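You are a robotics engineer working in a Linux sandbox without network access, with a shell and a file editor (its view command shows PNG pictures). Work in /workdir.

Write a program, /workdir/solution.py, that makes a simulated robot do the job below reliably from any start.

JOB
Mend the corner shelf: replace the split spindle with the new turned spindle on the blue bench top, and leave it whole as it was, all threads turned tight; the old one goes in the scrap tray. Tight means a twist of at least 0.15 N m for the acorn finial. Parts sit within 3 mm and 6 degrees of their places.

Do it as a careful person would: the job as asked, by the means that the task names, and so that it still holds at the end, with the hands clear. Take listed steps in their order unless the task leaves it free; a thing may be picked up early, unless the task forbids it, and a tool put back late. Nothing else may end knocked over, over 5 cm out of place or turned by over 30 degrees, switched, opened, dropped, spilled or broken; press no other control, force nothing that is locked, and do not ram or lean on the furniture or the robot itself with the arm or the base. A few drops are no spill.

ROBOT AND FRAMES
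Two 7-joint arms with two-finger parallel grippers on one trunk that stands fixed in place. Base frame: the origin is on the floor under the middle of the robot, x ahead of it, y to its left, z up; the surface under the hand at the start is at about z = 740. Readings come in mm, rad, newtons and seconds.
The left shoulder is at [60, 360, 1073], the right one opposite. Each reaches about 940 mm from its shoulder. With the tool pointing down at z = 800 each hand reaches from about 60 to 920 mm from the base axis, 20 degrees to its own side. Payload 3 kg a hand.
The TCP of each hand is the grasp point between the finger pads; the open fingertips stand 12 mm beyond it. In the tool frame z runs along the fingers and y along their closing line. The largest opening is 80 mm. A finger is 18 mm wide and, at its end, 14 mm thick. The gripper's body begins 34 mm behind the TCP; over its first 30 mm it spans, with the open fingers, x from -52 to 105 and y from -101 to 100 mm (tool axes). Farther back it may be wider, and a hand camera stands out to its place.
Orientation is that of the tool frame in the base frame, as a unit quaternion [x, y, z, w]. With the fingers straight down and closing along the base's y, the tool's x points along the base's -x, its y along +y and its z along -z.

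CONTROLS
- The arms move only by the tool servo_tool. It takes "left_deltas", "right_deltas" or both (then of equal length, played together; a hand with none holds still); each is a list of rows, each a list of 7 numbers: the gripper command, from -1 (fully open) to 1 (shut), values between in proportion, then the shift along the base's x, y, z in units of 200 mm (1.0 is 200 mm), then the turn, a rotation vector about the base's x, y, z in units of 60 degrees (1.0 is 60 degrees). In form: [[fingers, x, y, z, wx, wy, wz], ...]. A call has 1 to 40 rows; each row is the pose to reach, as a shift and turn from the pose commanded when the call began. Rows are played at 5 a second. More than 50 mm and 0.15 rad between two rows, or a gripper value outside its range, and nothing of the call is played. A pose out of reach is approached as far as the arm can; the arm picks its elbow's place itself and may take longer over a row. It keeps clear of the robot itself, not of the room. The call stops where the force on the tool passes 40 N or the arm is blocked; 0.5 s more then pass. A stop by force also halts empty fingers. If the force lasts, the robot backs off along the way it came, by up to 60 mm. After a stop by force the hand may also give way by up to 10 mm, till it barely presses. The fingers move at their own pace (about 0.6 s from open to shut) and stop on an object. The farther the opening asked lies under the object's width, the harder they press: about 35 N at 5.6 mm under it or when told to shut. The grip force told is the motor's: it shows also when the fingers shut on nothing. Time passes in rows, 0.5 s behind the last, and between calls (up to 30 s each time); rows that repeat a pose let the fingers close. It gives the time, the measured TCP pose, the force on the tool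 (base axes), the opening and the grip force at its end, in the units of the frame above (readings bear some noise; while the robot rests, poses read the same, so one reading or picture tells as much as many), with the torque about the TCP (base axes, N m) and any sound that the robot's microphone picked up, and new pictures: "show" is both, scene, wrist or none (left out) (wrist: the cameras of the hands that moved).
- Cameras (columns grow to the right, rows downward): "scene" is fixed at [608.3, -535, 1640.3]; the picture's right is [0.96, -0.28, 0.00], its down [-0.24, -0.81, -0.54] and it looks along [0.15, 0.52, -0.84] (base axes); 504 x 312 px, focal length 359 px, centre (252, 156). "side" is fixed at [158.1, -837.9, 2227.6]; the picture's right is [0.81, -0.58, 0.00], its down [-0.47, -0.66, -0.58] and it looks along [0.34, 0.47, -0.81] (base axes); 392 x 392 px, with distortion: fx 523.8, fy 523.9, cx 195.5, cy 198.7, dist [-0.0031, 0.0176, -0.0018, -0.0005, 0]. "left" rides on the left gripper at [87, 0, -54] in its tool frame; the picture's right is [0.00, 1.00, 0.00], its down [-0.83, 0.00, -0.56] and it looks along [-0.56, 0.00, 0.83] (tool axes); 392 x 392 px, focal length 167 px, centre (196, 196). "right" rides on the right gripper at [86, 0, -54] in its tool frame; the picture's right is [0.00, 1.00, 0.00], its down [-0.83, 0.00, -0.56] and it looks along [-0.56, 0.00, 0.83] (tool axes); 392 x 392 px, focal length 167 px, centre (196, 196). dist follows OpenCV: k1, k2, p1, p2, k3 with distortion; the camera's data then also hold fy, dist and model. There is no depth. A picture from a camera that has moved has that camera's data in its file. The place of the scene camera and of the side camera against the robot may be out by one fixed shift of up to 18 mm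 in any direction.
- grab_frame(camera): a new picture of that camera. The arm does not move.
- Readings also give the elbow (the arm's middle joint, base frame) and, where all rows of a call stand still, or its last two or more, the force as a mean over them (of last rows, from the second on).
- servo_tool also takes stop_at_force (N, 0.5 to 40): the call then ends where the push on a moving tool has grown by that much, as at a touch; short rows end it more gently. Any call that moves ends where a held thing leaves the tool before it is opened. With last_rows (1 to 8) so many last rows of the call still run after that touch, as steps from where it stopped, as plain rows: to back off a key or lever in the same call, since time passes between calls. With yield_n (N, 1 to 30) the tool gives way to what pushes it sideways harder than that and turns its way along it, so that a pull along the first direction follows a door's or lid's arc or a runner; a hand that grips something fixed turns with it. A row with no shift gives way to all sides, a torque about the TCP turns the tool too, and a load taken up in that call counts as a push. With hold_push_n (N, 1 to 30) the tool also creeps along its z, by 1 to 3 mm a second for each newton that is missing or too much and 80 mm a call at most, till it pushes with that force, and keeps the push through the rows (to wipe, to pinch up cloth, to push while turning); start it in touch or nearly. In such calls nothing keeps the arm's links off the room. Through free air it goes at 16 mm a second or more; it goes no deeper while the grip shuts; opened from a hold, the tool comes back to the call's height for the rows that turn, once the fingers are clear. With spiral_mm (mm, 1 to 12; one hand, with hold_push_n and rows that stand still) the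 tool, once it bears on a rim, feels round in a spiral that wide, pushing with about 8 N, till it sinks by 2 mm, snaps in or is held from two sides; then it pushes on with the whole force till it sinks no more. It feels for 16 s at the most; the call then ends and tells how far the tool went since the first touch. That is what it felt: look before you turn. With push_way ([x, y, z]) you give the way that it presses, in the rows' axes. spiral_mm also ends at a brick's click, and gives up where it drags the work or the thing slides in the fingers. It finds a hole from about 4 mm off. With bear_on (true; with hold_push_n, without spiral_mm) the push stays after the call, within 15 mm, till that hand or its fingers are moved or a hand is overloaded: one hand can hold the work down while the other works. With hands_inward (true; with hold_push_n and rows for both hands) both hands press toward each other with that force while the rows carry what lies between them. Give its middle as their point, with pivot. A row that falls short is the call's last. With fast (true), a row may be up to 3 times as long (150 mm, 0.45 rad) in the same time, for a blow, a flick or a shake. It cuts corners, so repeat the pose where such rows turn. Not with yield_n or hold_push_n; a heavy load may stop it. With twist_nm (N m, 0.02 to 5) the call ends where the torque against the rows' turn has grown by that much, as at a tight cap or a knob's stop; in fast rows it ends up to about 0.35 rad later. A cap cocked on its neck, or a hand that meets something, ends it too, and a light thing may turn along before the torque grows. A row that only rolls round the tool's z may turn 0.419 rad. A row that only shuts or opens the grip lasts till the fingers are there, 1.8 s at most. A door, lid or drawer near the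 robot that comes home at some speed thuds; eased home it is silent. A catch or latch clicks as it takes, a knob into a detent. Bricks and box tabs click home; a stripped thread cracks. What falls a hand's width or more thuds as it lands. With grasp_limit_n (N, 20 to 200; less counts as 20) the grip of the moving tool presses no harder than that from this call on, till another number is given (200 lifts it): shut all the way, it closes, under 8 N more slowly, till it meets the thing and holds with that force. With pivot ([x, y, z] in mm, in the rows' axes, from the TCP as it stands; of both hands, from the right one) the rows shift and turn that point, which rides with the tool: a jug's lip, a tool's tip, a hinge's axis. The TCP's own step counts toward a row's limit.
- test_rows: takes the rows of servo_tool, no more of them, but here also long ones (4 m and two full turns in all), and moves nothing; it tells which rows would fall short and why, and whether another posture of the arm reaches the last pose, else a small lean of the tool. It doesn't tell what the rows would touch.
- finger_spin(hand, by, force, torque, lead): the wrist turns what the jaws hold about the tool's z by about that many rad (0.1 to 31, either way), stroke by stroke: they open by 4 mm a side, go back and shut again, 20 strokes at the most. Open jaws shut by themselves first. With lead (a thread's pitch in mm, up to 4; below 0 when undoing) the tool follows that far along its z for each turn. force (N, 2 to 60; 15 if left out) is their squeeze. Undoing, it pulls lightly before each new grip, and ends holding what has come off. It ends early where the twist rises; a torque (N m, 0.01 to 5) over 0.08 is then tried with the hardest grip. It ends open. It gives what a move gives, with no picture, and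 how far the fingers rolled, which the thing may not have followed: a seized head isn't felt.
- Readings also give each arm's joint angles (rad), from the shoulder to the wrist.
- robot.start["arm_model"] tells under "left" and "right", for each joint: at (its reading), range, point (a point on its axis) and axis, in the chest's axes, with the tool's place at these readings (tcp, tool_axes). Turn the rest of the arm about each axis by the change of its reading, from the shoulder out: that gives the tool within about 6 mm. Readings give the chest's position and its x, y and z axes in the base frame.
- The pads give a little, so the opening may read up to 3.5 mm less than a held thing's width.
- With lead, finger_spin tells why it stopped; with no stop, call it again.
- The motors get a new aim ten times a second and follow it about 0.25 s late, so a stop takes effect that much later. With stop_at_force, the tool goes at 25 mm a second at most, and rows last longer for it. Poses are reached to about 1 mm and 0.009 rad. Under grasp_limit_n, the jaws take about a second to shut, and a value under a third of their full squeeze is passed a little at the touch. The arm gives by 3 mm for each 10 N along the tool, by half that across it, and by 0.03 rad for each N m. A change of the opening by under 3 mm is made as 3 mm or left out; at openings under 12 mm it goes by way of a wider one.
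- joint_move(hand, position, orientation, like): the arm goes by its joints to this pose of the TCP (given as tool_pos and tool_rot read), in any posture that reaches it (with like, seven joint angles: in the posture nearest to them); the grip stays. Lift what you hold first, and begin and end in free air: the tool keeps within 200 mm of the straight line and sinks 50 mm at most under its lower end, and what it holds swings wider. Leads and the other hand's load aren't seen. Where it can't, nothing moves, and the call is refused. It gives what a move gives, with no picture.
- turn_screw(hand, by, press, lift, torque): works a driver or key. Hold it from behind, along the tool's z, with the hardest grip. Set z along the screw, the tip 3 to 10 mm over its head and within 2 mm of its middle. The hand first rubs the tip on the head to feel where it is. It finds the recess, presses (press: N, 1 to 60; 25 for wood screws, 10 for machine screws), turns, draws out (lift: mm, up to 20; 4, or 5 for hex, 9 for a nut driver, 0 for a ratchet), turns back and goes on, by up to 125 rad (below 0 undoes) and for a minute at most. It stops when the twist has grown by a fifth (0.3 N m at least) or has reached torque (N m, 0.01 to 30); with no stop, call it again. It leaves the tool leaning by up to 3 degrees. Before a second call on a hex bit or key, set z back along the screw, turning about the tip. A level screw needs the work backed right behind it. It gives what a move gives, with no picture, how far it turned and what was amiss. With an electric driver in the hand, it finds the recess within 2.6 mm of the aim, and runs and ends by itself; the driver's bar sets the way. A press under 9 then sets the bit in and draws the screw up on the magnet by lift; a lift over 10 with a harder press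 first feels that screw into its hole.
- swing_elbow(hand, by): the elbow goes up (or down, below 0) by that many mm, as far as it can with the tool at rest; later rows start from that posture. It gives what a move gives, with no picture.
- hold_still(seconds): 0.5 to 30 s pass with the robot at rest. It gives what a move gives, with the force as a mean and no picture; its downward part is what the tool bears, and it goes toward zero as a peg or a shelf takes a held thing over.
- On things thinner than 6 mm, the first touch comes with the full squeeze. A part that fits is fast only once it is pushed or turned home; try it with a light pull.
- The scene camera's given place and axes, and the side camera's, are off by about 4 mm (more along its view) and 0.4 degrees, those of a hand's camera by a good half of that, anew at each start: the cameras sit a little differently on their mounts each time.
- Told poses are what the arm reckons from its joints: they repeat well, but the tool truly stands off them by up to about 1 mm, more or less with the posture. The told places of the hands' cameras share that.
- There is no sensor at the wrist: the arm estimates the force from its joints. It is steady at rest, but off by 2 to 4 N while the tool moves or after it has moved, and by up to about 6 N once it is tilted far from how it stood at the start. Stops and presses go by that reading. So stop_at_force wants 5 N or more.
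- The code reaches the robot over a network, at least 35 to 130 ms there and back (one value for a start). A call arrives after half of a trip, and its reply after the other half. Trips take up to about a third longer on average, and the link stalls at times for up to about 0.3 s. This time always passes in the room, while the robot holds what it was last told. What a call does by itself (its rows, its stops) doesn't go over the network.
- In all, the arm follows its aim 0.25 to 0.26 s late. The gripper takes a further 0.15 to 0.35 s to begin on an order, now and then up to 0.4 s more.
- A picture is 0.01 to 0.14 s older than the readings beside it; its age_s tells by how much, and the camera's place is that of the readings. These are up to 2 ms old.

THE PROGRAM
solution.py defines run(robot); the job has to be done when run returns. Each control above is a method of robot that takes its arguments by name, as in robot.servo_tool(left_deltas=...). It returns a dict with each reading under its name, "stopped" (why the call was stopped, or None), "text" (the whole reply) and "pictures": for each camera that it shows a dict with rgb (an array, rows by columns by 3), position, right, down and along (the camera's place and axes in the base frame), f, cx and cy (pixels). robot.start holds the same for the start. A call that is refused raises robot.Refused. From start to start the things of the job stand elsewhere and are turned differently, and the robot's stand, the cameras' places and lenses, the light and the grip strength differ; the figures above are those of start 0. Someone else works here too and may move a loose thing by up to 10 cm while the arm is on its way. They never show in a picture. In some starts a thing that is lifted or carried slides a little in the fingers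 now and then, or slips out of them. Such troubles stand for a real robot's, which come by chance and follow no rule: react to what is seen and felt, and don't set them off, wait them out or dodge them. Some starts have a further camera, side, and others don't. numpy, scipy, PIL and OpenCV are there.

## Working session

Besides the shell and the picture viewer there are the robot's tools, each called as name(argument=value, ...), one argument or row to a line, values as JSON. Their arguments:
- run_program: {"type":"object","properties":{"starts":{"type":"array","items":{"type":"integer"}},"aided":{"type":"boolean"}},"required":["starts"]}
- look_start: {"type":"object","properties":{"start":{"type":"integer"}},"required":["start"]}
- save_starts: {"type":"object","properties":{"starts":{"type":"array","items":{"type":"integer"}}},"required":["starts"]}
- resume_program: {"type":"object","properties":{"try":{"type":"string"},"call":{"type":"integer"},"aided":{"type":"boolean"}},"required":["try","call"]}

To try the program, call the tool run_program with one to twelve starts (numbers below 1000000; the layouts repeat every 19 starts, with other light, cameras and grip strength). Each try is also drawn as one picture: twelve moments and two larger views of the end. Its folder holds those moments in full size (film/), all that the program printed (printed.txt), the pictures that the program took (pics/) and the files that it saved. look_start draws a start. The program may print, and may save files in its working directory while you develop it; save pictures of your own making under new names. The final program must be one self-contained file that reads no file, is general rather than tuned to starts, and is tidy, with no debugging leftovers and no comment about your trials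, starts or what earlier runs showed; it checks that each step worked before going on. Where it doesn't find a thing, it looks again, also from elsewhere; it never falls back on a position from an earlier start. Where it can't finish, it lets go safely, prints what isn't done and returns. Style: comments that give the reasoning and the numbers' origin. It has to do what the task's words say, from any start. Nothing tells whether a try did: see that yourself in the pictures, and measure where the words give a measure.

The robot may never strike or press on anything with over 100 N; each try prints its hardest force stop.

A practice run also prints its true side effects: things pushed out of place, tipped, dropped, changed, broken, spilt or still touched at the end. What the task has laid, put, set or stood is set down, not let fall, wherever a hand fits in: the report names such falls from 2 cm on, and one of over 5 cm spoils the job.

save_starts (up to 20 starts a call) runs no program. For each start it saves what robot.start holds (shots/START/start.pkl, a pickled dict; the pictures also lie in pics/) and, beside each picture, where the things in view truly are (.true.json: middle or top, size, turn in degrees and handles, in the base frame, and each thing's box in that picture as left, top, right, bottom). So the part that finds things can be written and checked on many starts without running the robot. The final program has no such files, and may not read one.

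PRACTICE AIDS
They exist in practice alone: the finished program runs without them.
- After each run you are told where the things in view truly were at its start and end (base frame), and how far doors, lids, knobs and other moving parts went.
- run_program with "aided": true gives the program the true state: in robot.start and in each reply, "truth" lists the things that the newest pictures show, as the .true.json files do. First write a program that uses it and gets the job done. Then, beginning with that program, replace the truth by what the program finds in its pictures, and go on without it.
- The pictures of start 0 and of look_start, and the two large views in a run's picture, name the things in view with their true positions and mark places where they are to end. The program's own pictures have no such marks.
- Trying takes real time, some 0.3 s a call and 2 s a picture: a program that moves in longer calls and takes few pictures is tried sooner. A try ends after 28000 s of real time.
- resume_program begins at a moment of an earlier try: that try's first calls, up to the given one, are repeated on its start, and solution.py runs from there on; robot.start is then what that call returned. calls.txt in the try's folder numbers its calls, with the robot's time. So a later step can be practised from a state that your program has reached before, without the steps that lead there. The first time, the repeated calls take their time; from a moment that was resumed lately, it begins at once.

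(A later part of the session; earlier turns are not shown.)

View /workdir/pics/m1.png

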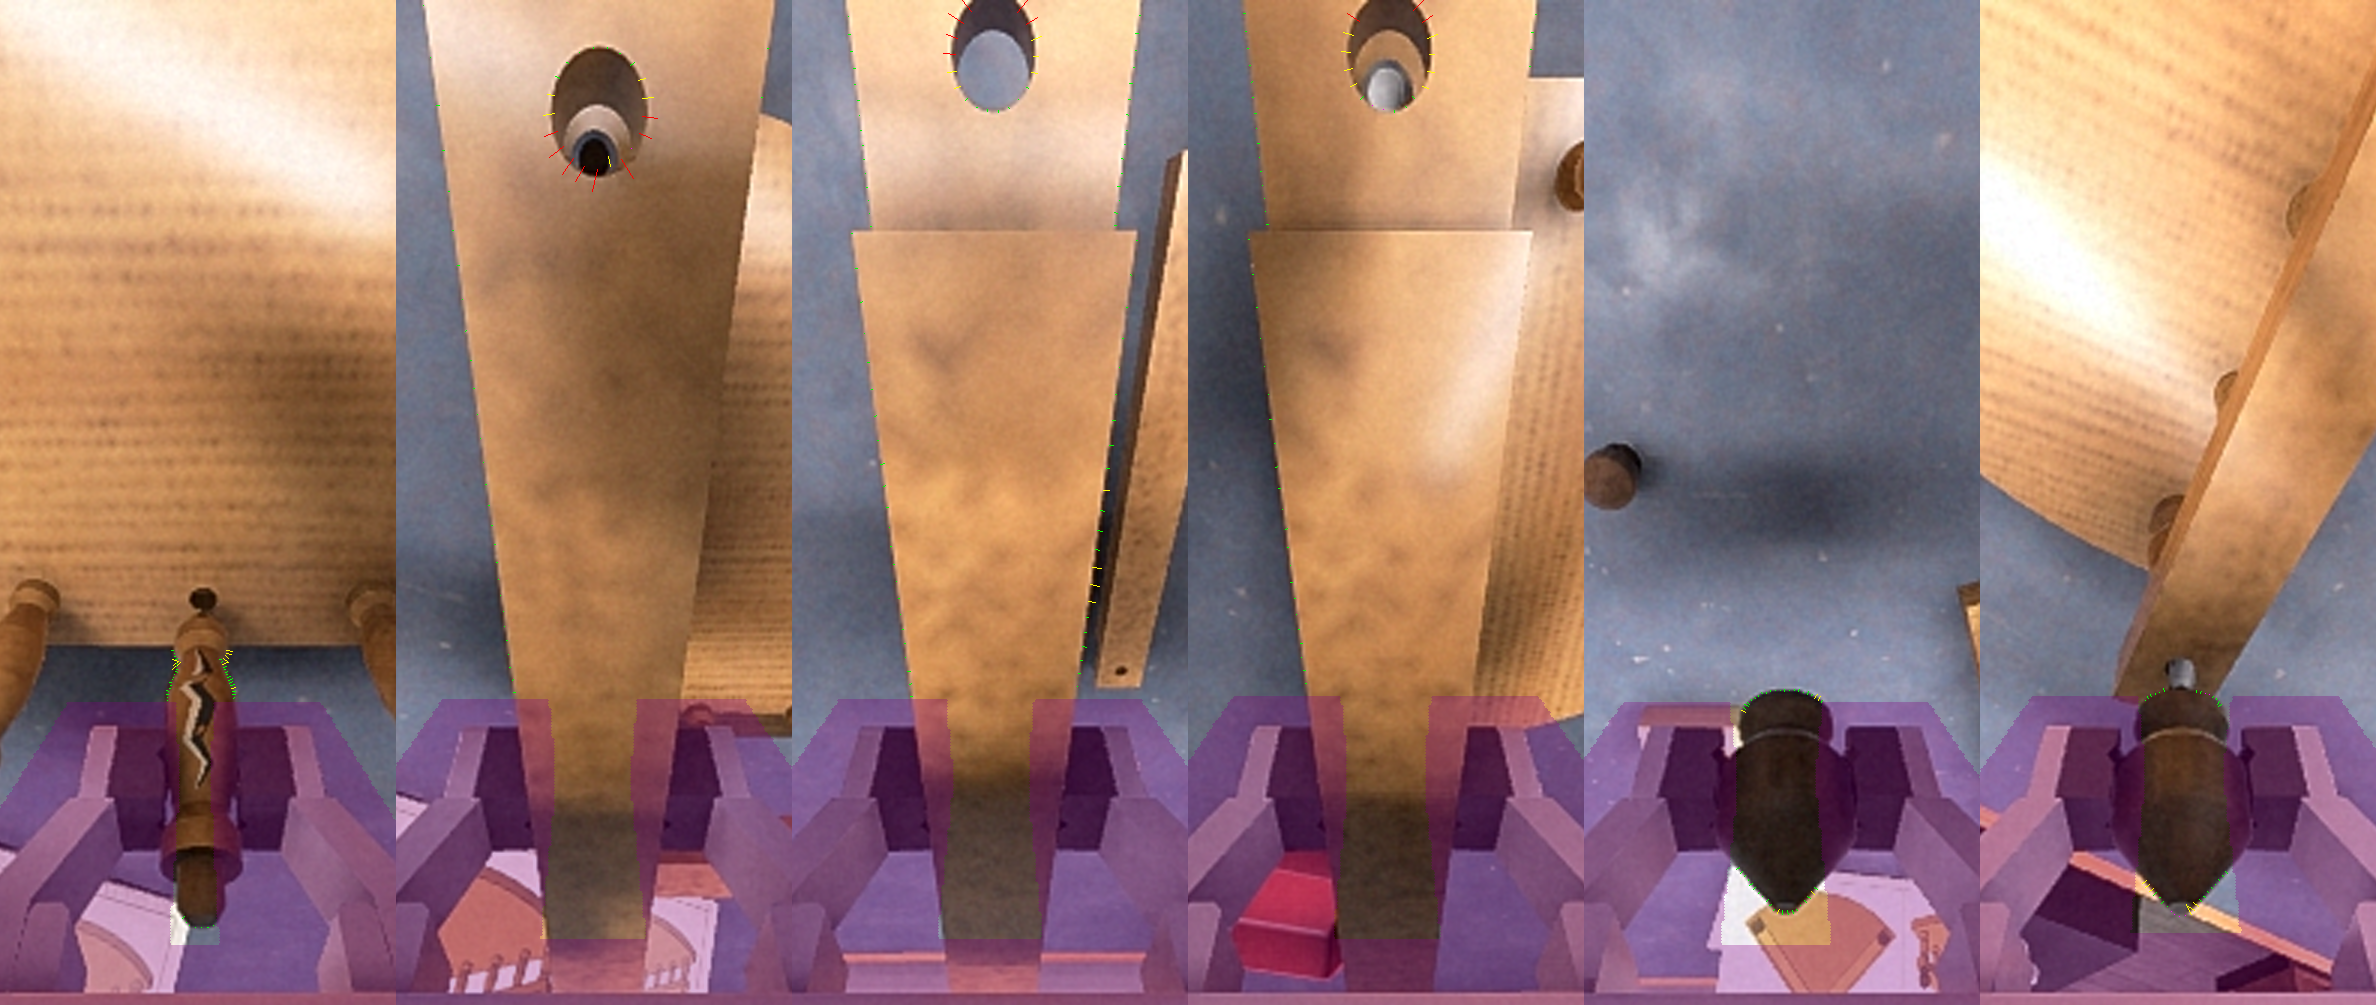

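```bash
cd /workdir; ls; cat build.sh; cat src/a_models.py
```

```text
__pycache__
build.sh
dev.py
dimfit.py
dims.py
mend.py
mont.py
pics
runs
shots
slips.py
solution.py
src
start0
summ.py
t1.py
t2.py
t3.py
t4.py
t5.py
t6.py
truth.py
vd.py
vt.py
#!/bin/bash
cd /workdir && cat src/*.py > mend.py
"""Mend the corner shelf: swap its split spindle for the new one.

The spindles are caught between the board and two rails, which three acorn
finials clamp on the posts' studs. So the finials and the rails come off and
wait on the bench, the spindles change places, and all goes back in reverse.
The right hand does the work; the left one, on whose side the scrap tray stands,
takes the old spindle away. Things are found by matching measured shapes to the
hand cameras' pictures, afresh before every grasp and every fitting.

Lengths are in mm and angles in rad. A pose is a 4 x 4 matrix.
"""
import itertools

import cv2
import numpy as np
from numpy.linalg import inv
from scipy.ndimage import map_coordinates
from scipy.optimize import least_squares
from scipy.spatial import cKDTree
from scipy.spatial.transform import Rotation

# ---------------------------------------------------------------- the things
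# Sizes are measured on close-up pictures. The shelf's frame lies on the bench
# under the corner post, x along the lower rail and y along the upper one.
BENCH = 740.0
SPAN = 197.0                # from post to post
BOARD_TOP = 20.0
RAIL_SEAT = 80.0            # the posts' shoulders
RAIL_TOP = 98.0
STUD_TOP = 105.0
TENON = 8.0                 # length of a spindle's round end
POSTS = [(0.0, SPAN), (0.0, 0.0), (SPAN, 0.0)]
SOCKETS = [(SPAN * k / 4, 0.0) for k in (1, 2, 3)] + [(0.0, SPAN * k / 4) for k in (1, 2, 3)]

# What a surface looks like; NOTHING is the bench or whatever else lies behind.
NOTHING, DARK, STEEL, WOOD, PALE, RED, HIDDEN = range(7)


class Failed(Exception):
    """A step did not work out."""


class Dropped(Failed):
    """What the hand held has slipped out."""


def pose(x=0.0, y=0.0, z=0.0, yaw=0.0, pitch=0.0):
    result = np.eye(4)
    result[:3, :3] = Rotation.from_euler("ZY", [yaw, pitch]).as_matrix()
    result[:3, 3] = x, y, z
    return result


def moved(frame, points):
    return np.asarray(points, float) @ frame[:3, :3].T + frame[:3, 3]


def raised(frame, height):
    return pose(z=height) @ frame


def gap(a, b):
    return np.linalg.norm(a[:3, 3] - b[:3, 3])


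def twist(a, b):
    return Rotation.from_matrix(a[:3, :3] @ b[:3, :3].T).magnitude()


def yaw_of(frame):
    return np.arctan2(-frame[0, 1], frame[1, 1])


def wrapped(angle):
    return (angle + np.pi) % (2 * np.pi) - np.pi


def prism(look, corners, low, high):
    """A convex piece: its look, and points some 10 mm apart along its edges."""
    corners = np.array(corners, float)
    rim = np.vstack([np.linspace(a, b, int(np.linalg.norm(b - a) / 10) + 1, endpoint=False)
                     for a, b in zip(corners, np.roll(corners, -1, axis=0))])
    return look, np.array([(x, y, z) for z in (low, high) for x, y in rim])


def box(look, x0, x1, half_width, low, high):
    return prism(look, [(x0, -half_width), (x1, -half_width), (x1, half_width), (x0, half_width)], low, high)


def turned(look, *sections):
    """The convex pieces of a lathe-turned thing; a section lists (height, radius)."""
    angles = np.linspace(0, 2 * np.pi, 20, endpoint=False)
    return [(look, np.array([(r * np.cos(a), r * np.sin(a), z) for z, r in section for a in angles]))
            for section in sections]


def placed(shape, frame):
    return [(look, moved(frame, points)) for look, points in shape]


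FINIAL = turned(DARK, [(0, 10.2), (2.5, 10.2), (7.5, 7.7)], [(7.5, 7.7), (13.5, 12.6), (25, 12.6), (38, 1.7)])
SPINDLE = turned(WOOD, [(0, 2.5), (1.5, 4), (8, 4)], [(8, 7), (12, 7), (16, 5)],
                 [(16, 5), (30, 7.5), (46, 7.5), (60, 5)],
                 [(60, 5), (64, 7), (68, 7)], [(68, 4), (74.5, 4), (76, 2.5)])
POST = (turned(WOOD, [(20, 11), (29, 11), (34, 8)], [(34, 8), (50, 11), (66, 8)], [(66, 8), (71, 11), (80, 11)])
        + turned(STEEL, [(RAIL_SEAT, 3), (89, 3)], [(89, 3), (RAIL_TOP, 3)], [(RAIL_TOP, 3), (STUD_TOP, 3)]))
ARC = [(240 * np.cos(a) - 18, 240 * np.sin(a) - 18) for a in np.linspace(0, np.pi / 2, 40)]
BOARD = [prism(WOOD, [(-18, -18)] + ARC, 0, BOARD_TOP)] + [p for xy in POSTS for p in placed(POST, pose(*xy))]
# A rail's frame lies on its underside, midway between its stud holes, with the half lap at -x.
HOLE = turned(DARK, [(0, 3.35)])
RAIL_BAR = [box(WOOD, -86.5, 114.5, 12, 0, 18)] + placed(HOLE, pose(SPAN / 2, 0, 18))
LOWER_RAIL = RAIL_BAR + [box(WOOD, -110.5, -86.5, 12, 0, 9)] + placed(HOLE, pose(-SPAN / 2, 0, 9))
UPPER_RAIL = RAIL_BAR + [box(WOOD, -110.5, -86.5, 12, 9, 18)] + placed(HOLE, pose(-SPAN / 2, 0, 18))
# The block that holds the new spindle, about that spindle.
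BLOCK = [box(PALE, -35, 75, 20, 0, 19)]
TRAY = [box(RED, -75, 75, 55, 0, 35)]
```

```bash
cd /workdir; cat src/b_vision.py
```

```text
# -------------------------------------------------------------------- seeing
def ramp(value, low, high):
    return np.clip((value - low) / (high - low), 0, 1)


def spaced(corners, gap):
    """Points gap apart round a polygon, and the side that each lies on."""
    loop = np.vstack([corners, corners[:1]])
    along = np.r_[0, np.cumsum(np.linalg.norm(np.diff(loop, axis=0), axis=1))]
    marks = np.arange(gap / 2, along[-1], gap)
    return np.column_stack([np.interp(marks, along, c) for c in loop.T]), np.searchsorted(along, marks) - 1


class Picture:
    """A hand camera's picture, with its geometry and its colours sorted."""

    def __init__(self, shot, tool, opening, mount):
        self.rgb = shot["rgb"].astype(np.float32)
        self.position = np.array(shot["position"], float)
        self.axes = np.array([shot["right"], shot["down"], shot["along"]], float)
        self.focal, self.centre = shot["f"], np.array([shot["cx"], shot["cy"]]) - 0.5
        self.tool, self.mount = tool, mount
        # Colour ratios don't change with shadows; the constant tames the grain in the dark.
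        red, green, blue = cv2.GaussianBlur(self.rgb, (0, 0), 0.6).transpose(2, 0, 1)
        self.warmth = (red - blue) / (red + blue + 12)
        self.redness = (red - green) / (red + green + 12)
        self.light = np.log(red + green + blue + 30)
        # The bench is blue to grey (warmth under 0.05), wood 0.2 to 0.5, the tray's redness about 0.5.
        cool = 1 - ramp(self.warmth, 0.05, 0.12)
        self.red = ramp(self.redness, 0.28, 0.38) * ramp(blue / (green + 5), 0.6, 0.75)
        self.wood = (1 - cool) * (1 - self.red)
        fingers = [[(x, side * (opening / 2 + y), z) for x in (-10, 10)
                    for y, z in ((0, 12), (15, 12), (30, -36), (0, -45), (30, -45))] for side in (-1, 1)]
        palm = [(x, y, z) for x, z in ((25, -34), (25, -52)) for y in (-100, 100)]
        body = [(HIDDEN, np.array(points)) for points in fingers + [palm]]
        self.hidden = cv2.dilate(self.draw(placed(body, tool)), np.ones((11, 11), np.uint8)) > 0
        # Paper is at least half as bright again as the bench.
        usual = np.median(self.light[~self.hidden & (cool >= cool[~self.hidden].max() / 2)])
        self.paper = cool * ramp(self.light - usual, 0.36, 0.46)
        self.bench = cool - self.paper

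    def seen_from(self, points, mount=None):
        """Points in the camera's axes; mount is the camera's small shift and turn off its told place."""
        mount = self.mount if mount is None else mount
        local = (points - self.position) @ self.axes.T
        return local + mount[:3] + np.cross(mount[3:], local)

    def project(self, points, mount=None):
        local = self.seen_from(points, mount)
        return self.centre + self.focal * local[..., :2] / np.maximum(local[..., 2:], 1.0)

    def outlines(self, pieces):
        """Each piece's look and outline, back to front: the camera is above, so higher pieces hide lower ones."""
        def order(piece):
            look, points = piece
            return round(points[:, 2].min()), look, -np.linalg.norm(points.mean(0) - self.position)
        for look, points in sorted(pieces, key=order):
            points = points[self.seen_from(points)[:, 2] > 12]
            if len(points) > 2:
                yield look, points[cv2.convexHull(self.project(points).astype(np.float32), returnPoints=False)[:, 0]]

    def draw(self, pieces):
        """What each pixel should look like."""
        looks = np.zeros(self.rgb.shape[:2], np.uint8)
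        for look, outline in self.outlines(pieces):
            cv2.fillConvexPoly(looks, np.round(self.project(outline) * 16).astype(np.int32), look, shift=4)
        return looks

    @staticmethod
    def read(image, pixels, order=1, outside=0):
        return map_coordinates(image, [pixels[..., 1], pixels[..., 0]], order=order, cval=outside)

    def from_above(self, image, xs, ys, z, unseen=0.0):
        """An image spread on the level z, indexed by x and y."""
        grid = np.stack(np.meshgrid(xs, ys, [z], indexing="ij"), axis=-1)[:, :, 0]
        return self.read(np.where(self.hidden, np.float32(unseen), image), self.project(grid), outside=unseen)

    def edges(self, pieces, others, reach):
        """Look for the pieces' outlines within reach pixels of where they are expected.

        Gives outline points, their outward normals in the picture, the pixels where
        the edge was found, and whether it was distinct there.
        """
        looks = self.draw(pieces + others)
        looks[self.hidden] = HIDDEN
        points, normals, kinds = [np.zeros((0, 3))], [np.zeros((0, 2))], []
        for look, outline in self.outlines(pieces):
            marks, sides = spaced(outline, 1.0 if np.ptp(outline, axis=0).max() < 60 else 2.5)
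            side = (self.project(np.roll(outline, -1, axis=0)) - self.project(outline))[sides]
            points.append(marks)
            normals.append(side[:, ::-1] * [1, -1] / (np.linalg.norm(side, axis=1, keepdims=True) + 1e-9))
            kinds += [look] * len(marks)
        points, normals, kinds = np.vstack(points), np.vstack(normals), np.array(kinds)
        pixels = self.project(points)
        deep, inner, outer, beyond, far = (self.read(looks, pixels + step * normals, 0, HIDDEN)
                                           for step in (-3, -1, 1.5, 3.5, reach))
        usable = ((inner == kinds) & (outer != kinds) & (outer == beyond) & (deep != HIDDEN) & (far != HIDDEN)
                  & (kinds != STEEL) & (np.isin(outer, (NOTHING, PALE)) | (outer == WOOD) & (kinds == DARK)))
        points, normals, kinds, pixels, outer = (a[usable] for a in (points, normals, kinds, pixels, outer))

        # Across an edge, the measure that tells the two sides apart falls by 0.1 or more within 2 pixels.
        steps = np.arange(-reach - 1, reach + 1.01, 0.25)
        lines = pixels[:, None] + steps[:, None] * normals[:, None]
        profile = self.read(self.warmth, lines)
        for chosen, image in ((kinds == RED, self.redness), (kinds == DARK, self.warmth - 0.25 * self.light),
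                              ((kinds == DARK) & (outer != NOTHING), -0.5 * self.light)):
            profile[chosen] = self.read(image, lines[chosen])
        fall, steps = profile[:, :-8] - profile[:, 8:], steps[4:-4]
        best = np.argmax(fall * (1 - 0.3 * (steps / reach) ** 2), axis=1)
        distinct = (fall[np.arange(len(best)), best] > 0.07) & (np.abs(steps[best]) < reach)
        found = pixels + steps[best][:, None] * normals

        # Ratios favour the brighter side, so the edge is then set where the two colours mix half and half.
        steps = np.linspace(-2, 2, 17)
        lines = found[:, None] + steps[:, None] * normals[:, None]
        colours = np.stack([self.read(self.rgb[..., c], lines) for c in range(3)], axis=-1)
        contrast = colours[:, :3].mean(1) - colours[:, -3:].mean(1)
        share = np.einsum("nsc,nc->ns", colours - colours[:, -3:].mean(1, keepdims=True), contrast)
        share = np.clip(share / ((contrast ** 2).sum(1, keepdims=True) + 1e-6), 0, 1)
        found += np.clip(4 * (share.mean(1) - 0.5), -1, 1)[:, None] * normals
        return points, normals, found, distinct


def nudge(change):
    result = np.eye(4)
    result[:3, :3] = Rotation.from_rotvec(change[3:]).as_matrix()
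    result[:3, 3] = change[:3]
    return result


# How far a fit may expect to shift and turn something, along and about x, y and z.
ON_BENCH = np.array([8, 8, 0, 0, 0, 0.1])
MOUNT_ERROR = np.array([2.5, 2.5, 3.5, 0.005, 0.005, 0.005])    # from the robot's data sheet


def fit(shape, start, pictures, others=(), freedom=ON_BENCH, axes=None, calibrate=False, reaches=(8, 5, 3, 2.5)):
    """Move a shape till its outlines lie on the pictures' edges.

    Gives its pose and the share of its outline that then matches. With calibrate, the
    camera's place on the hand is corrected as well, which needs views from all round.
    """
    frame = np.eye(4) if axes is None else axes.copy()
    if axes is None:
        frame[:3, 3] = start[:3, 3]
    rest = inv(frame) @ start
    values, match = np.zeros(12 if calibrate else 6), 0.0

    def where(v):
        return frame @ nudge(v[:6] * freedom) @ rest

    def misses(v, sightings):
        now, mount = where(v), v[6:] * MOUNT_ERROR if calibrate else None
        return np.concatenate([((picture.project(moved(now, points), mount) - found) * normals).sum(1)
                               for picture, points, normals, found in sightings])

    for reach in reaches:
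        now, sightings, expected = where(values), [], 0
        for picture in pictures:
            points, normals, found, distinct = picture.edges(placed(shape, now), list(others), reach)
            sightings.append((picture, moved(inv(now), points[distinct]), normals[distinct], found[distinct]))
            expected += len(points)
        if expected < 12:
            return start, 0.0
        values = least_squares(lambda v: np.r_[misses(v, sightings), np.repeat(v, 25) / 5], values,
                               loss="cauchy", f_scale=reach / 5, max_nfev=15).x
        if calibrate:
            pictures[0].mount[:] = values[6:] * MOUNT_ERROR
        match = np.sum(np.abs(misses(values, sightings)) < 1.2) / expected
    return where(values), match


def search(shape, picture, centre, radius, others=(), yaws=np.radians(np.arange(0, 360, 5))):
    """Find a shape on the bench within radius of centre. Gives what fit gives.

    The likely places are those where its colour fills it and bare bench surrounds it;
    the outline decides between them.
    """
    chance = np.random.default_rng(0)
    sizes = np.array([np.linalg.norm(np.ptp(points, axis=0)) ** 1.5 for _, points in shape])
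    inside = np.array([points.mean(0) + np.sqrt(chance.uniform(0.1, 0.9)) * (chance.choice(points) - points.mean(0))
                       for _, points in (shape[k] for k in chance.choice(len(shape), 240, p=sizes / sizes.sum()))])
    corners = np.vstack([points for _, points in shape])
    plan = np.vstack([corners[:, :2] + 8 * np.array([np.cos(a), np.sin(a)]) for a in np.arange(8) * np.pi / 4])
    loop = cv2.convexHull(plan.astype(np.float32))[:, 0]
    around = np.pad(spaced(loop, cv2.arcLength(loop, True) / 50)[0], ((0, 0), (0, 1)))

    step = 4.0 if radius > 200 else 2.5
    pad = int(np.linalg.norm(plan, axis=1).max() / step) + 2
    count = 2 * int(radius / step) + 1
    xs, ys = (c + step * (np.arange(count + 2 * pad) - count // 2 - pad) for c in centre[:2])
    taken = cv2.dilate(picture.draw(others), np.ones((3, 3), np.uint8)) > 0
    own = {RED: picture.red, PALE: picture.wood + picture.paper}.get(shape[0][0], picture.wood)
    own = np.where(taken, np.float32(0.3), own)
    levels = np.round(inside[:, 2] / 5).astype(int)
    layers = {k: picture.from_above(own, xs, ys, BENCH + 5 * k, 0.5) for k in set(levels)}
    # The bench shows beside a thing's foot on its near side, and beside its top on the far side.
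    bare = np.max([picture.from_above(np.where(taken, np.float32(0.7), picture.bench + picture.paper / 2), xs, ys, BENCH + z, 0.6)
                   for z in np.linspace(0, corners[:, 2].max(), 4)], axis=0)
    tests = [(inside, [layers[k] for k in levels]), (around, [bare] * len(around))]
    finds = []
    for yaw in yaws:
        score = 1.0
        for points, layers in tests:
            cells = np.round(moved(pose(yaw=yaw), points)[:, :2] / step).astype(int) + pad
            score = score * sum(layer[i:i + count, j:j + count] for layer, (i, j) in zip(layers, cells)) / len(cells)
        i, j = np.unravel_index(score.argmax(), score.shape)
        finds.append((score[i, j], pose(xs[i + pad], ys[j + pad], BENCH, yaw)))
    tried = []
    for score, start in sorted(finds, key=lambda find: -find[0]):
        if score > 0.4 and len(tried) < 6 and all(twist(start, other) > 0.3 for other, _, _, _ in tried):
            tried.append((start, score, *fit(shape, start, [picture], others, reaches=(8, 8, 5, 3, 2.5))))
    return max(tried, key=lambda t: t[1] * t[3])[2:] if tried else (None, 0.0)


def blemish(picture, spindle, others):
    """How sharply light and dark alternate across a spindle's belly, or None if it isn't in view."""
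    towards = picture.position - spindle[:3, 3]
    angles = np.arctan2(towards[1], towards[0]) + np.linspace(-0.65, 0.65, 9)
    points = spindle[:3, 3] + [[(7 * np.cos(a), 7 * np.sin(a), z) for a in angles] for z in range(24, 53, 2)]
    pixels = picture.project(points)
    covered = picture.read((picture.hidden | (picture.draw(others) > 0)).astype(np.uint8), pixels, 0, 1).any(1)
    if covered.mean() > 0.4 or np.hypot(*towards[:2]) < 0.5 * towards[2]:
        return None
    light = picture.read(np.log(picture.rgb.sum(2) + 30), pixels[~covered])
    # A sound spindle only shades off evenly to its sides.
    shading = np.polyval(np.polyfit(angles, light.mean(0), 1), angles)
    return np.std(light - shading)
```

```bash
cd /workdir; cat src/c_hand.py
```

```text
# -------------------------------------------------------------------- moving
ROLL_ROW = 0.415            # a row that only rolls may turn 0.419
STROKE = 5.39               # 13 such rows; the wrist's whole range is 5.72


def tool_pose(point, yaw, lean=0.0):
    """Fingers down, the camera looking along yaw; a lean above 0 lowers the camera's side."""
    return pose(*point, yaw, np.pi - lean)


class Hand:
    """One arm. Every move is asked for from the measured pose, so repeating it corrects it."""

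    def __init__(self, robot, side):
        self.robot, self.side, self.reply = robot, side, robot.start
        mirror = 1 if side == "right" else -1
        self.shoulder = np.array([60, -360 * mirror, 1073.0])
        self.mid_roll = 0.785 * mirror      # the yaw off the arm's direction with the wrist mid-range
        self.rest = tool_pose((400, -520 * mirror, 1120), 0)
        self.mount = np.zeros(6)
        self.opening = 80.0
        self.load = self.grip = None        # what it holds, and that thing's pose in the tool's frame

    def reading(self, name):
        return self.reply[f"{self.side}_{name}"]

    @property
    def pose(self):
        result = pose(*self.reading("tool_pos"))
        result[:3, :3] = Rotation.from_quat(self.reading("tool_rot")).as_matrix()
        return result

    def look(self):
        shot = self.robot.grab_frame(camera=self.side)["pictures"][self.side]
        return Picture(shot, self.pose, self.reading("grip_width"), self.mount)

    def polar(self, tool):
        """Distance, bearing, height, wrist roll and lean: paths straight in these stay within reach."""
        x, y, _ = tool[:3, 3] - self.shoulder
        bearing = np.arctan2(y, x)
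        return np.array([np.hypot(x, y), bearing, tool[2, 3], wrapped(yaw_of(tool) - bearing - self.mid_roll),
                         np.arctan2(-tool[2, 0], -tool[2, 2])])

    def from_polar(self, distance, bearing, z, roll, lean):
        x, y = self.shoulder[:2] + distance * np.array([np.cos(bearing), np.sin(bearing)])
        return tool_pose((x, y, z), bearing + self.mid_roll + roll, lean)

    def nearest(self, tool):
        """The nearest pose in easy reach, for looking."""
        far = np.sqrt(760 ** 2 - (tool[2, 3] + 210 - self.shoulder[2]) ** 2)
        return self.from_polar(*np.clip(self.polar(tool), [350, -2, 0, -2.6, -1], [far, 2, 2000, 2.6, 1]))

    def spare_reach(self, tool):
        """The wrist, 210 mm behind the TCP, gets 300 to 805 mm from the shoulder and rolls 2.86 either way."""
        wrist = moved(tool, (0, 0, -210)) - self.shoulder
        return min(790 - np.linalg.norm(wrist), np.hypot(*wrist[:2]) - 310, 100 * (2.8 - abs(self.polar(tool)[3])))

    def call(self, control, **arguments):
        self.reply = getattr(self.robot, control)(**arguments)
        if self.load:
            if self.reading("grip_width") < 5:
                name, self.load = self.load.name, None
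                raise Dropped(f"the {name} slipped out of the fingers")
            self.load.pose = self.pose @ self.grip
        return self.reply["stopped"]

    def play(self, rows, **options):
        """Play rows of (opening, shift, turn); tells whether they were stopped."""
        deltas = [[1 - opening / 40, *(np.array(shift) / 200).tolist(), *(np.array(turn) / np.radians(60)).tolist()]
                  for opening, shift, turn in rows]
        self.opening = rows[-1][0]
        return self.call("servo_tool", **{f"{self.side}_deltas": deltas}, **options)

    def fingers(self, opening):
        self.play([(opening, (0, 0, 0), (0, 0, 0))], grasp_limit_n=200)

    def move(self, target, step=40.0, **options):
        """Head for a pose, step mm to a row; tells whether the move was stopped."""
        start, end = self.polar(self.pose), self.polar(target)
        change = end - start
        length = np.linalg.norm(change[:3] * [1, max(start[0], end[0]), 1])
        count = int(max(length / step, (abs(change[1] + change[3]) + abs(change[4])) / 0.135)) + 1
        path = [self.from_polar(*p) for p in np.linspace(start, end, count + 1)[1:]] + [target]
        for first in range(0, len(path), 22):       # keeps each call's turn under half a turn
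            now = self.pose
            if first and (gap(now, path[first - 1]) > 8 or twist(now, path[first - 1]) > 0.012):
                return self.move(target, step, **options) if gap(now, path[first - 1]) < 8 else True
            rows = [(self.opening, (p - now)[:3, 3], Rotation.from_matrix((p @ inv(now))[:3, :3]).as_rotvec())
                    for p in path[first:first + 22]]
            if self.play(rows, **options):
                return True
        return False

    def go(self, target, step=40.0, **options):
        """Go to a pose through what should be free air."""
        for _ in range(3):
            if gap(self.pose, target) < 2.5 and twist(self.pose, target) < 0.03:
                return
            self.move(target, step, **options)
        if gap(self.pose, target) > 2.5 or twist(self.pose, target) > 0.03:
            raise Failed(f"the {self.side} hand can't get to {np.round(target[:3, 3])}")

    def settle(self, target):
        """Close the last millimetre, which the joints' friction leaves."""
        for _ in range(3):
            if np.hypot(*(self.pose - target)[:2, 3]) > 0.3 or twist(self.pose, target) > 0.005:
                self.move(target, 5)

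    def feel_down(self, z, step=5.0):
        """Sink to a height or till something is touched; gives the height reached.

        The force reading wanders by a few newtons, so a stop counts only if a second try gets no deeper.
        """
        for _ in range(4):
            before = self.pose[2, 3]
            count = min(39, int(abs(before - z) / step) + 1)
            rows = [(self.opening, (0, 0, dz), (0, 0, 0)) for dz in np.linspace(0, z - before, count + 1)[1:]]
            stopped = self.play(rows, stop_at_force=6)
            if not stopped or self.pose[2, 3] < z + 4 or before - self.pose[2, 3] < 1:
                break
        return self.pose[2, 3]

    def roll_to_end(self, way):
        """Wind the wrist back so that a whole stroke is free; way is 1 for anticlockwise from above."""
        by = self.reading("joint angles")[6] * np.sign(self.mid_roll) + self.mid_roll - way * STROKE / 2
        turns = np.linspace(0, by, int(abs(by) / ROLL_ROW) + 2)[1:]
        self.play([(self.opening, (0, 0, 0), (0, 0, turn)) for turn in turns])

    def stroke(self, way, squeeze, keep=False):
        """Grip, turn by a stroke while following the 1 mm thread, and unless keep, let go and wind back."""
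        rise = way * STROKE / (2 * np.pi)
        shares = np.linspace(0, 1, 14)
        rows = [(0, (0, 0, rise * s), (0, 0, way * STROKE * s)) for s in [*shares, 1]]
        if not keep:
            rows += [(36, (0, 0, rise), (0, 0, way * STROKE * s)) for s in shares[::-1]]
        if self.play(rows, grasp_limit_n=squeeze):
            raise Failed("a finial can't be turned")

    def take(self, thing, planned, width):
        """Shut on a thing that the pose planned was made for."""
        self.fingers(0)
        if not width - 4 < self.reading("grip_width") < width + 2:
            self.fingers(width + 20)
            raise Failed(f"the {thing.name} isn't between the fingers")
        # The jaws centre and square it; the other two directions stay as the hand truly stood.
        self.load, self.grip = thing, inv(planned) @ thing.pose
        self.grip[:3, 3] += (inv(self.pose) @ planned)[:3, 3] * [1, 0, 1]

    def release(self, opening):
        self.load = None
        self.fingers(opening)


def clearance(tool, opening, points):
    """The least distance between points and the hand: its fingers, palm, back and camera as boxes."""
    inner, outer = opening / 2, opening / 2 + 22
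    boxes = np.array([[(-11, inner, -34), (11, outer, 12)], [(-11, -outer, -34), (11, -inner, 12)],
                      [(-33, -102, -200), (33, 102, -34)], [(-55, -45, -200), (0, 45, -40)],
                      [(0, -22, -100), (106, 22, -32)]])
    local = moved(inv(tool), points)[:, None]
    return np.linalg.norm(np.maximum(0, np.maximum(boxes[:, 0] - local, local - boxes[:, 1])), axis=2).min()
```

```bash
cd /workdir; cat dev.py; cat vd.py; cat t4.py; cat t6.py; cat t2.py; cat truth.py
```

```text
import numpy as np, os, pickle, time
from scipy.spatial.transform import Rotation as Rot
np.set_printoptions(precision=2,suppress=True,linewidth=200)
DOWN=Rot.from_quat([0,1,0,0])
def rz(a): return Rot.from_euler('z',a)
def down(a): return rz(a)*DOWN
STD=('clock','left_','right_','chest','right joints','left joints')
def extra(r): return ' | '.join(l for l in r['text'].split('\n') if not l.startswith(STD))
class H:
    def __init__(s,robot,side):
        s.r=robot;s.side=side;s.last=robot.start
        if side+'_tool_pos' not in s.last: s.last=robot.hold_still(seconds=0.5)
        s.g=1 if s.last[side+'_gripper_force']>3 else max(-1,1-s.w/40)
        s.sync()
    def sync(s): s.cp=s.p; s.cR=s.R
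    @property
    def p(s): return np.array(s.last[s.side+'_tool_pos'])
    @property
    def w(s): return s.last[s.side+'_grip_width']
    @property
    def R(s): return Rot.from_quat(s.last[s.side+'_tool_rot'])
    @property
    def yaw(s): return (s.R*DOWN.inv()).as_euler('zyx')[0]
    def rep(s,tag):
        L=s.last
        print(f"{L['clock']:.1f} {tag} p",s.p,'e',s.p-s.cp,1000*(s.R*s.cR.inv()).as_rotvec().round(4),'yaw %.1f'%np.degrees(s.yaw),'F',L[s.side+'_ft_force'],'T',L[s.side+'_wrist_torque'],'w',s.w,L[s.side+'_gripper_force'],L['stopped'] or '',extra(L))
    def move(s,p=None,R=None,step=40,hold=0,w=None,rstep=0.14,tag='move',**kw):
        R=s.cR if R is None else R
        p=s.cp if p is None else np.array(p,float)
        if w is not None: s.g=float(np.clip(1-w/40,-1,1))
        d=p-s.cp; w=(R*s.cR.inv()).as_rotvec()
        n=int(max(1,np.ceil(np.linalg.norm(d)/step),np.ceil(np.linalg.norm(w)/rstep)))
        rows=[[s.g,*(d*(i+1)/n/200),*(w*(i+1)/n/np.radians(60))] for i in range(n)]
        rows=[[float(x) for x in r] for r in rows]; rows+=[rows[-1]]*hold
        s.last=s.r.servo_tool(**{s.side+'_deltas':rows},**kw)
        s.cp=p;s.cR=R
        s.rep(tag)
        if s.last['stopped'] or 'hold_push_n' in kw or 'yield_n' in kw: s.sync()
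        return s.last
    def by(s,d,**k): return s.move(s.cp+np.array(d),**k)
    def call(s,name,**kw):
        s.last=getattr(s.r,name)(**kw); s.rep(name)
        if name!='hold_still': s.sync()
        return s.last
    def shot(s,cam=None):
        r=s.r.grab_frame(camera=cam or s.side); return r
def things(r,name): return [t for t in r['truth'] if t['name'].startswith(name)]
def show(r,*names):
    for n in names:
        for t in things(r,n): print('      ',t['name'],t.get('centre'),t['yaw'],t.get('tilt'),t.get('foot_top_z'),{k:v for k,v in t.items() if k not in('name','centre','yaw','tilt','foot_top_z','size','box')} or '')
class Rec:
    "robot wrapper that logs every reply"
    def __init__(s,r):
        s._r=r; s.start=r.start; s.Refused=r.Refused; s._f=open('log.pkl','wb'); s._put('start',{},r.start)
    def _put(s,n,k,v):
        import cv2
        v=dict(v)
        if v.get('pictures'):
            v['pictures']={c:{**p,'rgb':cv2.imencode('.png',p['rgb'])[1]} for c,p in v['pictures'].items()}
        pickle.dump((n,k,v),s._f); s._f.flush()
    def __getattr__(s,n):
        def f(**k):
            v=getattr(s._r,n)(**k); s._put(n,k,v); return v
        return f
def readlog(d):
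    import cv2
    out=[]
    with open(d+'/log.pkl','rb') as f:
        while True:
            try: n,k,v=pickle.load(f)
            except Exception: break
            for p in (v.get('pictures') or {}).values(): p['rgb']=cv2.imdecode(p['rgb'],1)
            out.append((n,k,v))
    return out
def quiet():
    import sys
    sys.stdout=open('out.txt','w',buffering=1)
def near(r,p,name='acorn'):
    t=min(things(r,name),key=lambda t:np.linalg.norm(np.array(t['centre'])-p)); g=(things(r,'gall') or [{}])[0]
    print('     ',name,t['centre'],t['yaw'],t['tilt'],t['foot_top_z'],g.get('centre'),g.get('yaw'),g.get('tilt'))
def rows(h,seq,tag='rows',**kw):
    "seq: (width, dz, dyaw)"
    R=[[float(np.clip(1-w/40,-1,1)),0,0,float(z/200),0,0,float(a/np.radians(60))] for w,z,a in seq]
    h.last=h.r.servo_tool(**{h.side+'_deltas':R},**kw)
    h.cp=h.cp+[0,0,seq[-1][1]]; h.cR=rz(seq[-1][2])*h.cR; h.g=R[-1][0]
    h.rep(tag)
    if h.last['stopped']: h.sync()
from mend import *
import mend
from dev import readlog
from dims import shelf_from
from PIL import Image
np.set_printoptions(precision=2,suppress=True,linewidth=200)
def pics(d,side='right',mount=None):
    "list of (call index, Picture, truth)"
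    out=[]; mount=np.zeros(6) if mount is None else mount
    for i,(n,k,v) in enumerate(readlog(d)):
        if side+'_tool_pos' in v: last=v
        if side in (v.get('pictures') or {}):
            T=np.eye(4); T[:3,:3]=Rotation.from_quat(last[side+'_tool_rot']).as_matrix(); T[:3,3]=last[side+'_tool_pos']
            out.append((i,Picture(v['pictures'][side],T,last[side+'_grip_width'],mount),v.get('truth')))
    return out
def true_shelf(T):
    o,a,R=shelf_from(T); return pose(*o,740,a)
def whole(fin=(0,1,2),rails=(0,1),sp=range(6)):
    s=list(mend.BOARD)
    for i in sp: s+=placed(mend.SPINDLE,pose(*SOCKETS[i],12))
    if 0 in rails: s+=placed(mend.LOWER_RAIL,pose(SPAN/2,0,80))
    if 1 in rails: s+=placed(mend.UPPER_RAIL,pose(0,SPAN/2,80,np.pi/2))
    for i in fin: s+=placed(mend.FINIAL,pose(*POSTS[i],98))
    return s
def diff(A,B):
    c=[65,65,0]; return np.r_[(moved(A,c)-moved(B,c))[:2],np.degrees(wrapped(yaw_of(A)-yaw_of(B)))]
def overlay(p,pieces,others=(),s=3,reach=2.5,crop=None):
    im=cv2.resize(p.rgb.astype(np.uint8),None,fx=s,fy=s,interpolation=cv2.INTER_CUBIC)
    hid=cv2.resize(p.hidden.astype(np.uint8),None,fx=s,fy=s); im[hid>0]=im[hid>0]*0.7+[40,0,40]
    P,N,F,D=p.edges(pieces,list(others),reach)
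    for a,b,d in zip(p.project(P),F,D):
        e=np.linalg.norm(a-b); col=(255,0,255) if not d else (0,255,0) if e<0.5 else (255,255,0) if e<1.2 else (255,0,0)
        a=(a+.5)*s; b=a+((b+.5)*s-a)*3
        cv2.line(im,tuple(a.astype(int)),tuple((b if d else a).astype(int)),col,1)
    if crop: im=im[crop[2]*s:crop[3]*s,crop[0]*s:crop[1]*s]
    return im
def sheet(ims,cols,f='pics/m1.png'):
    h=max(i.shape[0] for i in ims);w=max(i.shape[1] for i in ims)
    W=np.zeros((h*((len(ims)+cols-1)//cols),w*cols,3),np.uint8)
    for k,i in enumerate(ims): W[k//cols*h:k//cols*h+i.shape[0],k%cols*w:k%cols*w+i.shape[1]]=i if i.ndim==3 else i[...,None]
    Image.fromarray(W).save(f)
from vd import *
import pickle,time
from truth import truth
st=pickle.load(open('shots/0/start.pkl','rb'))
for s in ('left','right'): 
    a=st['arm_model'][s]; 0 and print(s,type(a), a['joints'][-1] if 'joints' in a else a)
STOCK=BLOCK+placed(SPINDLE,pose(z=11)); ims=[]
for s in range(19):
    st=pickle.load(open(f'shots/{s}/start.pkl','rb')); TT=truth(s); T=true_shelf(TT); out=f'{s:2} '
    for side in ('right','left'):
        H=np.eye(4); H[:3,:3]=Rotation.from_quat(st[side+'_tool_rot']).as_matrix(); H[:3,3]=st[side+'_tool_pos']
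        p=Picture(st['pictures'][side],H,80,np.zeros(6)); t0=time.time()
        S,sc=search(whole(),p,(620,-80),420); S2,m=fit(whole(),S,[p])
        out+=f'| {diff(S,T).round(0)} {sc:.2f} {m:.2f} '
        if side=='right':
            B,sc=search(STOCK,p,(620,-250),350,placed(whole(),S2)); B,m=fit(STOCK,B,[p],placed(whole(),S2))
            b=[t for t in TT if t['name'].startswith('turned') and t['centre'][2]==789]
            out+=f"B {(B[:2,3]-(b[0]['centre'][:2] if b else 0)).round(0)} {sc:.2f} {m:.2f}"
            g=np.arange(100,1100,4.),np.arange(-900,500,4.)
            ims.append((np.dstack([p.from_above(i,*g,740) for i in (p.wood*.7+p.red,p.paper+p.wood*.5,p.bench)])*255).clip(0,255).astype(np.uint8))
        else:
            B,sc=search(TRAY,p,(620,200),350,placed(whole(),T)); B,m=fit(TRAY,B,[p],placed(whole(),T))
            b=[t for t in TT if t['name'].startswith('scrap') and 'centre' in t]+[{'centre':[0,0],'yaw':0}]; b=b[0]
            out+=f"T {(B[:2,3]-b['centre'][:2]).round(0)} {(np.degrees(yaw_of(B))-b['yaw']+90)%180-90:.0f} {sc:.2f} {m:.2f}"
    print(out,round(time.time()-t0,1))
sheet(ims,5)
for d in ['010_start1']+[f'006_start{s}' for s in (0,2,4,5,6,7,13,14,17)]:
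    P=pics('runs/'+d); T=true_shelf(P[0][2]); V=[p for i,p,t in (P[1:6] if '010' in d else P[2:6])]
    S,m=fit(whole(),T,V,calibrate=True); top=[q for q in placed(whole(),S) if q[1][:,2].min()>815]
    print(d,[[round(float(b),2) for p in V if (b:=blemish(p,S@pose(*xy,12),top)) is not None] for xy in SOCKETS])
from vd import *
P=pics('runs/010_start1'); T=true_shelf(P[0][2]); V=[p for i,p,t in P[1:6]]
S,m=fit(whole(),T,V,calibrate=True); mount=V[0].mount
IN=np.array([3,0.3,3,0,0.06,0.003]); ims=[]
def held(d,k,shape,grip,others=()):
    i,p,t=pics('runs/'+d,mount=mount)[k]
    for e in (pose(),pose(2,0,-2),pose(0,0,3,0,0.07)):
        W,m=fit(shape,p.tool@e@grip,[p],others,IN,p.tool); G=inv(p.tool)@W@inv(grip)
        print(d,k,G[:3,3],np.degrees(Rotation.from_matrix(G[:3,:3]).as_rotvec()),round(m,2),'foot',(inv(p.tool)@W)[:3,3])
        if np.all(e==pose()): ims.append(overlay(p,placed(shape,W),others,s=3,crop=(130,262,0,335)))
S8=pose(691.8-.6,-155.9+1.5,740,np.radians(111.2))
sh=placed(whole((),(),(0,2,3,4,5)),S8)
held('008_start1',12,SPINDLE,inv(tool_pose((0,0,55.4),0)),sh)
held('008_start1',3,UPPER_RAIL,inv(tool_pose((2,0,14),np.pi)),placed(whole((),(0,)),S8))
held('014_start1',5,LOWER_RAIL,inv(tool_pose((2,0,14),0)))
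held('014_start1',6,LOWER_RAIL,inv(tool_pose((2,0,14),0)),sh)
held('012_start1',1,FINIAL,inv(tool_pose((0,0,19.4),0)))
held('012_start1',2,FINIAL,inv(tool_pose((0,0,19.4),0)),placed(whole(()),S8))
sheet(ims,6)
PP=pics('runs/008_start1',mount=mount)
for k,sh in ((0,whole(())),(1,whole(())),(5,whole((),(0,))),(9,whole((),())),(10,whole((),()))):
    W,m=fit(sh,S8@pose(2,-2),[PP[k][1]]); print(k,diff(W,S8),round(m,2))
from vd import *
import time
for d in ['010_start1']+[f'006_start{s}' for s in (0,2,4,5,6,7,13,14,17)]:
    P=pics('runs/'+d); T=true_shelf(P[0][2]); V=[p for i,p,t in (P[1:6] if '010' in d else P[2:6])]
    t0=time.time(); S,m=fit(whole(),T@pose(3,-3,0,0.02),V,calibrate=True)
    print(d,diff(S,T),round(m,2),V[0].mount*[1,1,1,1e3,1e3,1e3],round(time.time()-t0,1))
    print('    ',*[diff(fit(whole(),S@pose(2,2,0,.01),[p])[0],S) for p in V+[P[0][1]]])
    if '010' in d: sheet([overlay(p,placed(whole(),S)) for p in (V[1],V[4])],2)
import json,glob,sys
def truth(s):
    out=[]
    for f in glob.glob(f'shots/{s}/pics/*.true.json'):
        for t in json.load(open(f))['things']:
            t=dict(t); t.pop('box',None)
            if t not in out: out.append(t)
    return out
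if __name__=='__main__':
    import pickle
    for s in sys.argv[1:]:
        st=pickle.load(open(f'shots/{s}/start.pkl','rb'))
        print('==',s,st['left_tool_pos'],st['right_tool_pos'],st['chest position'],st['pictures']['scene']['position'],list(st['pictures']))
        for t in sorted(truth(s),key=lambda t:t['name']):
            print('   ',t['name'],t.get('centre',t.get('top')),t['size'],t['yaw'],t.get('tilt'),t.get('foot_top_z'))
```

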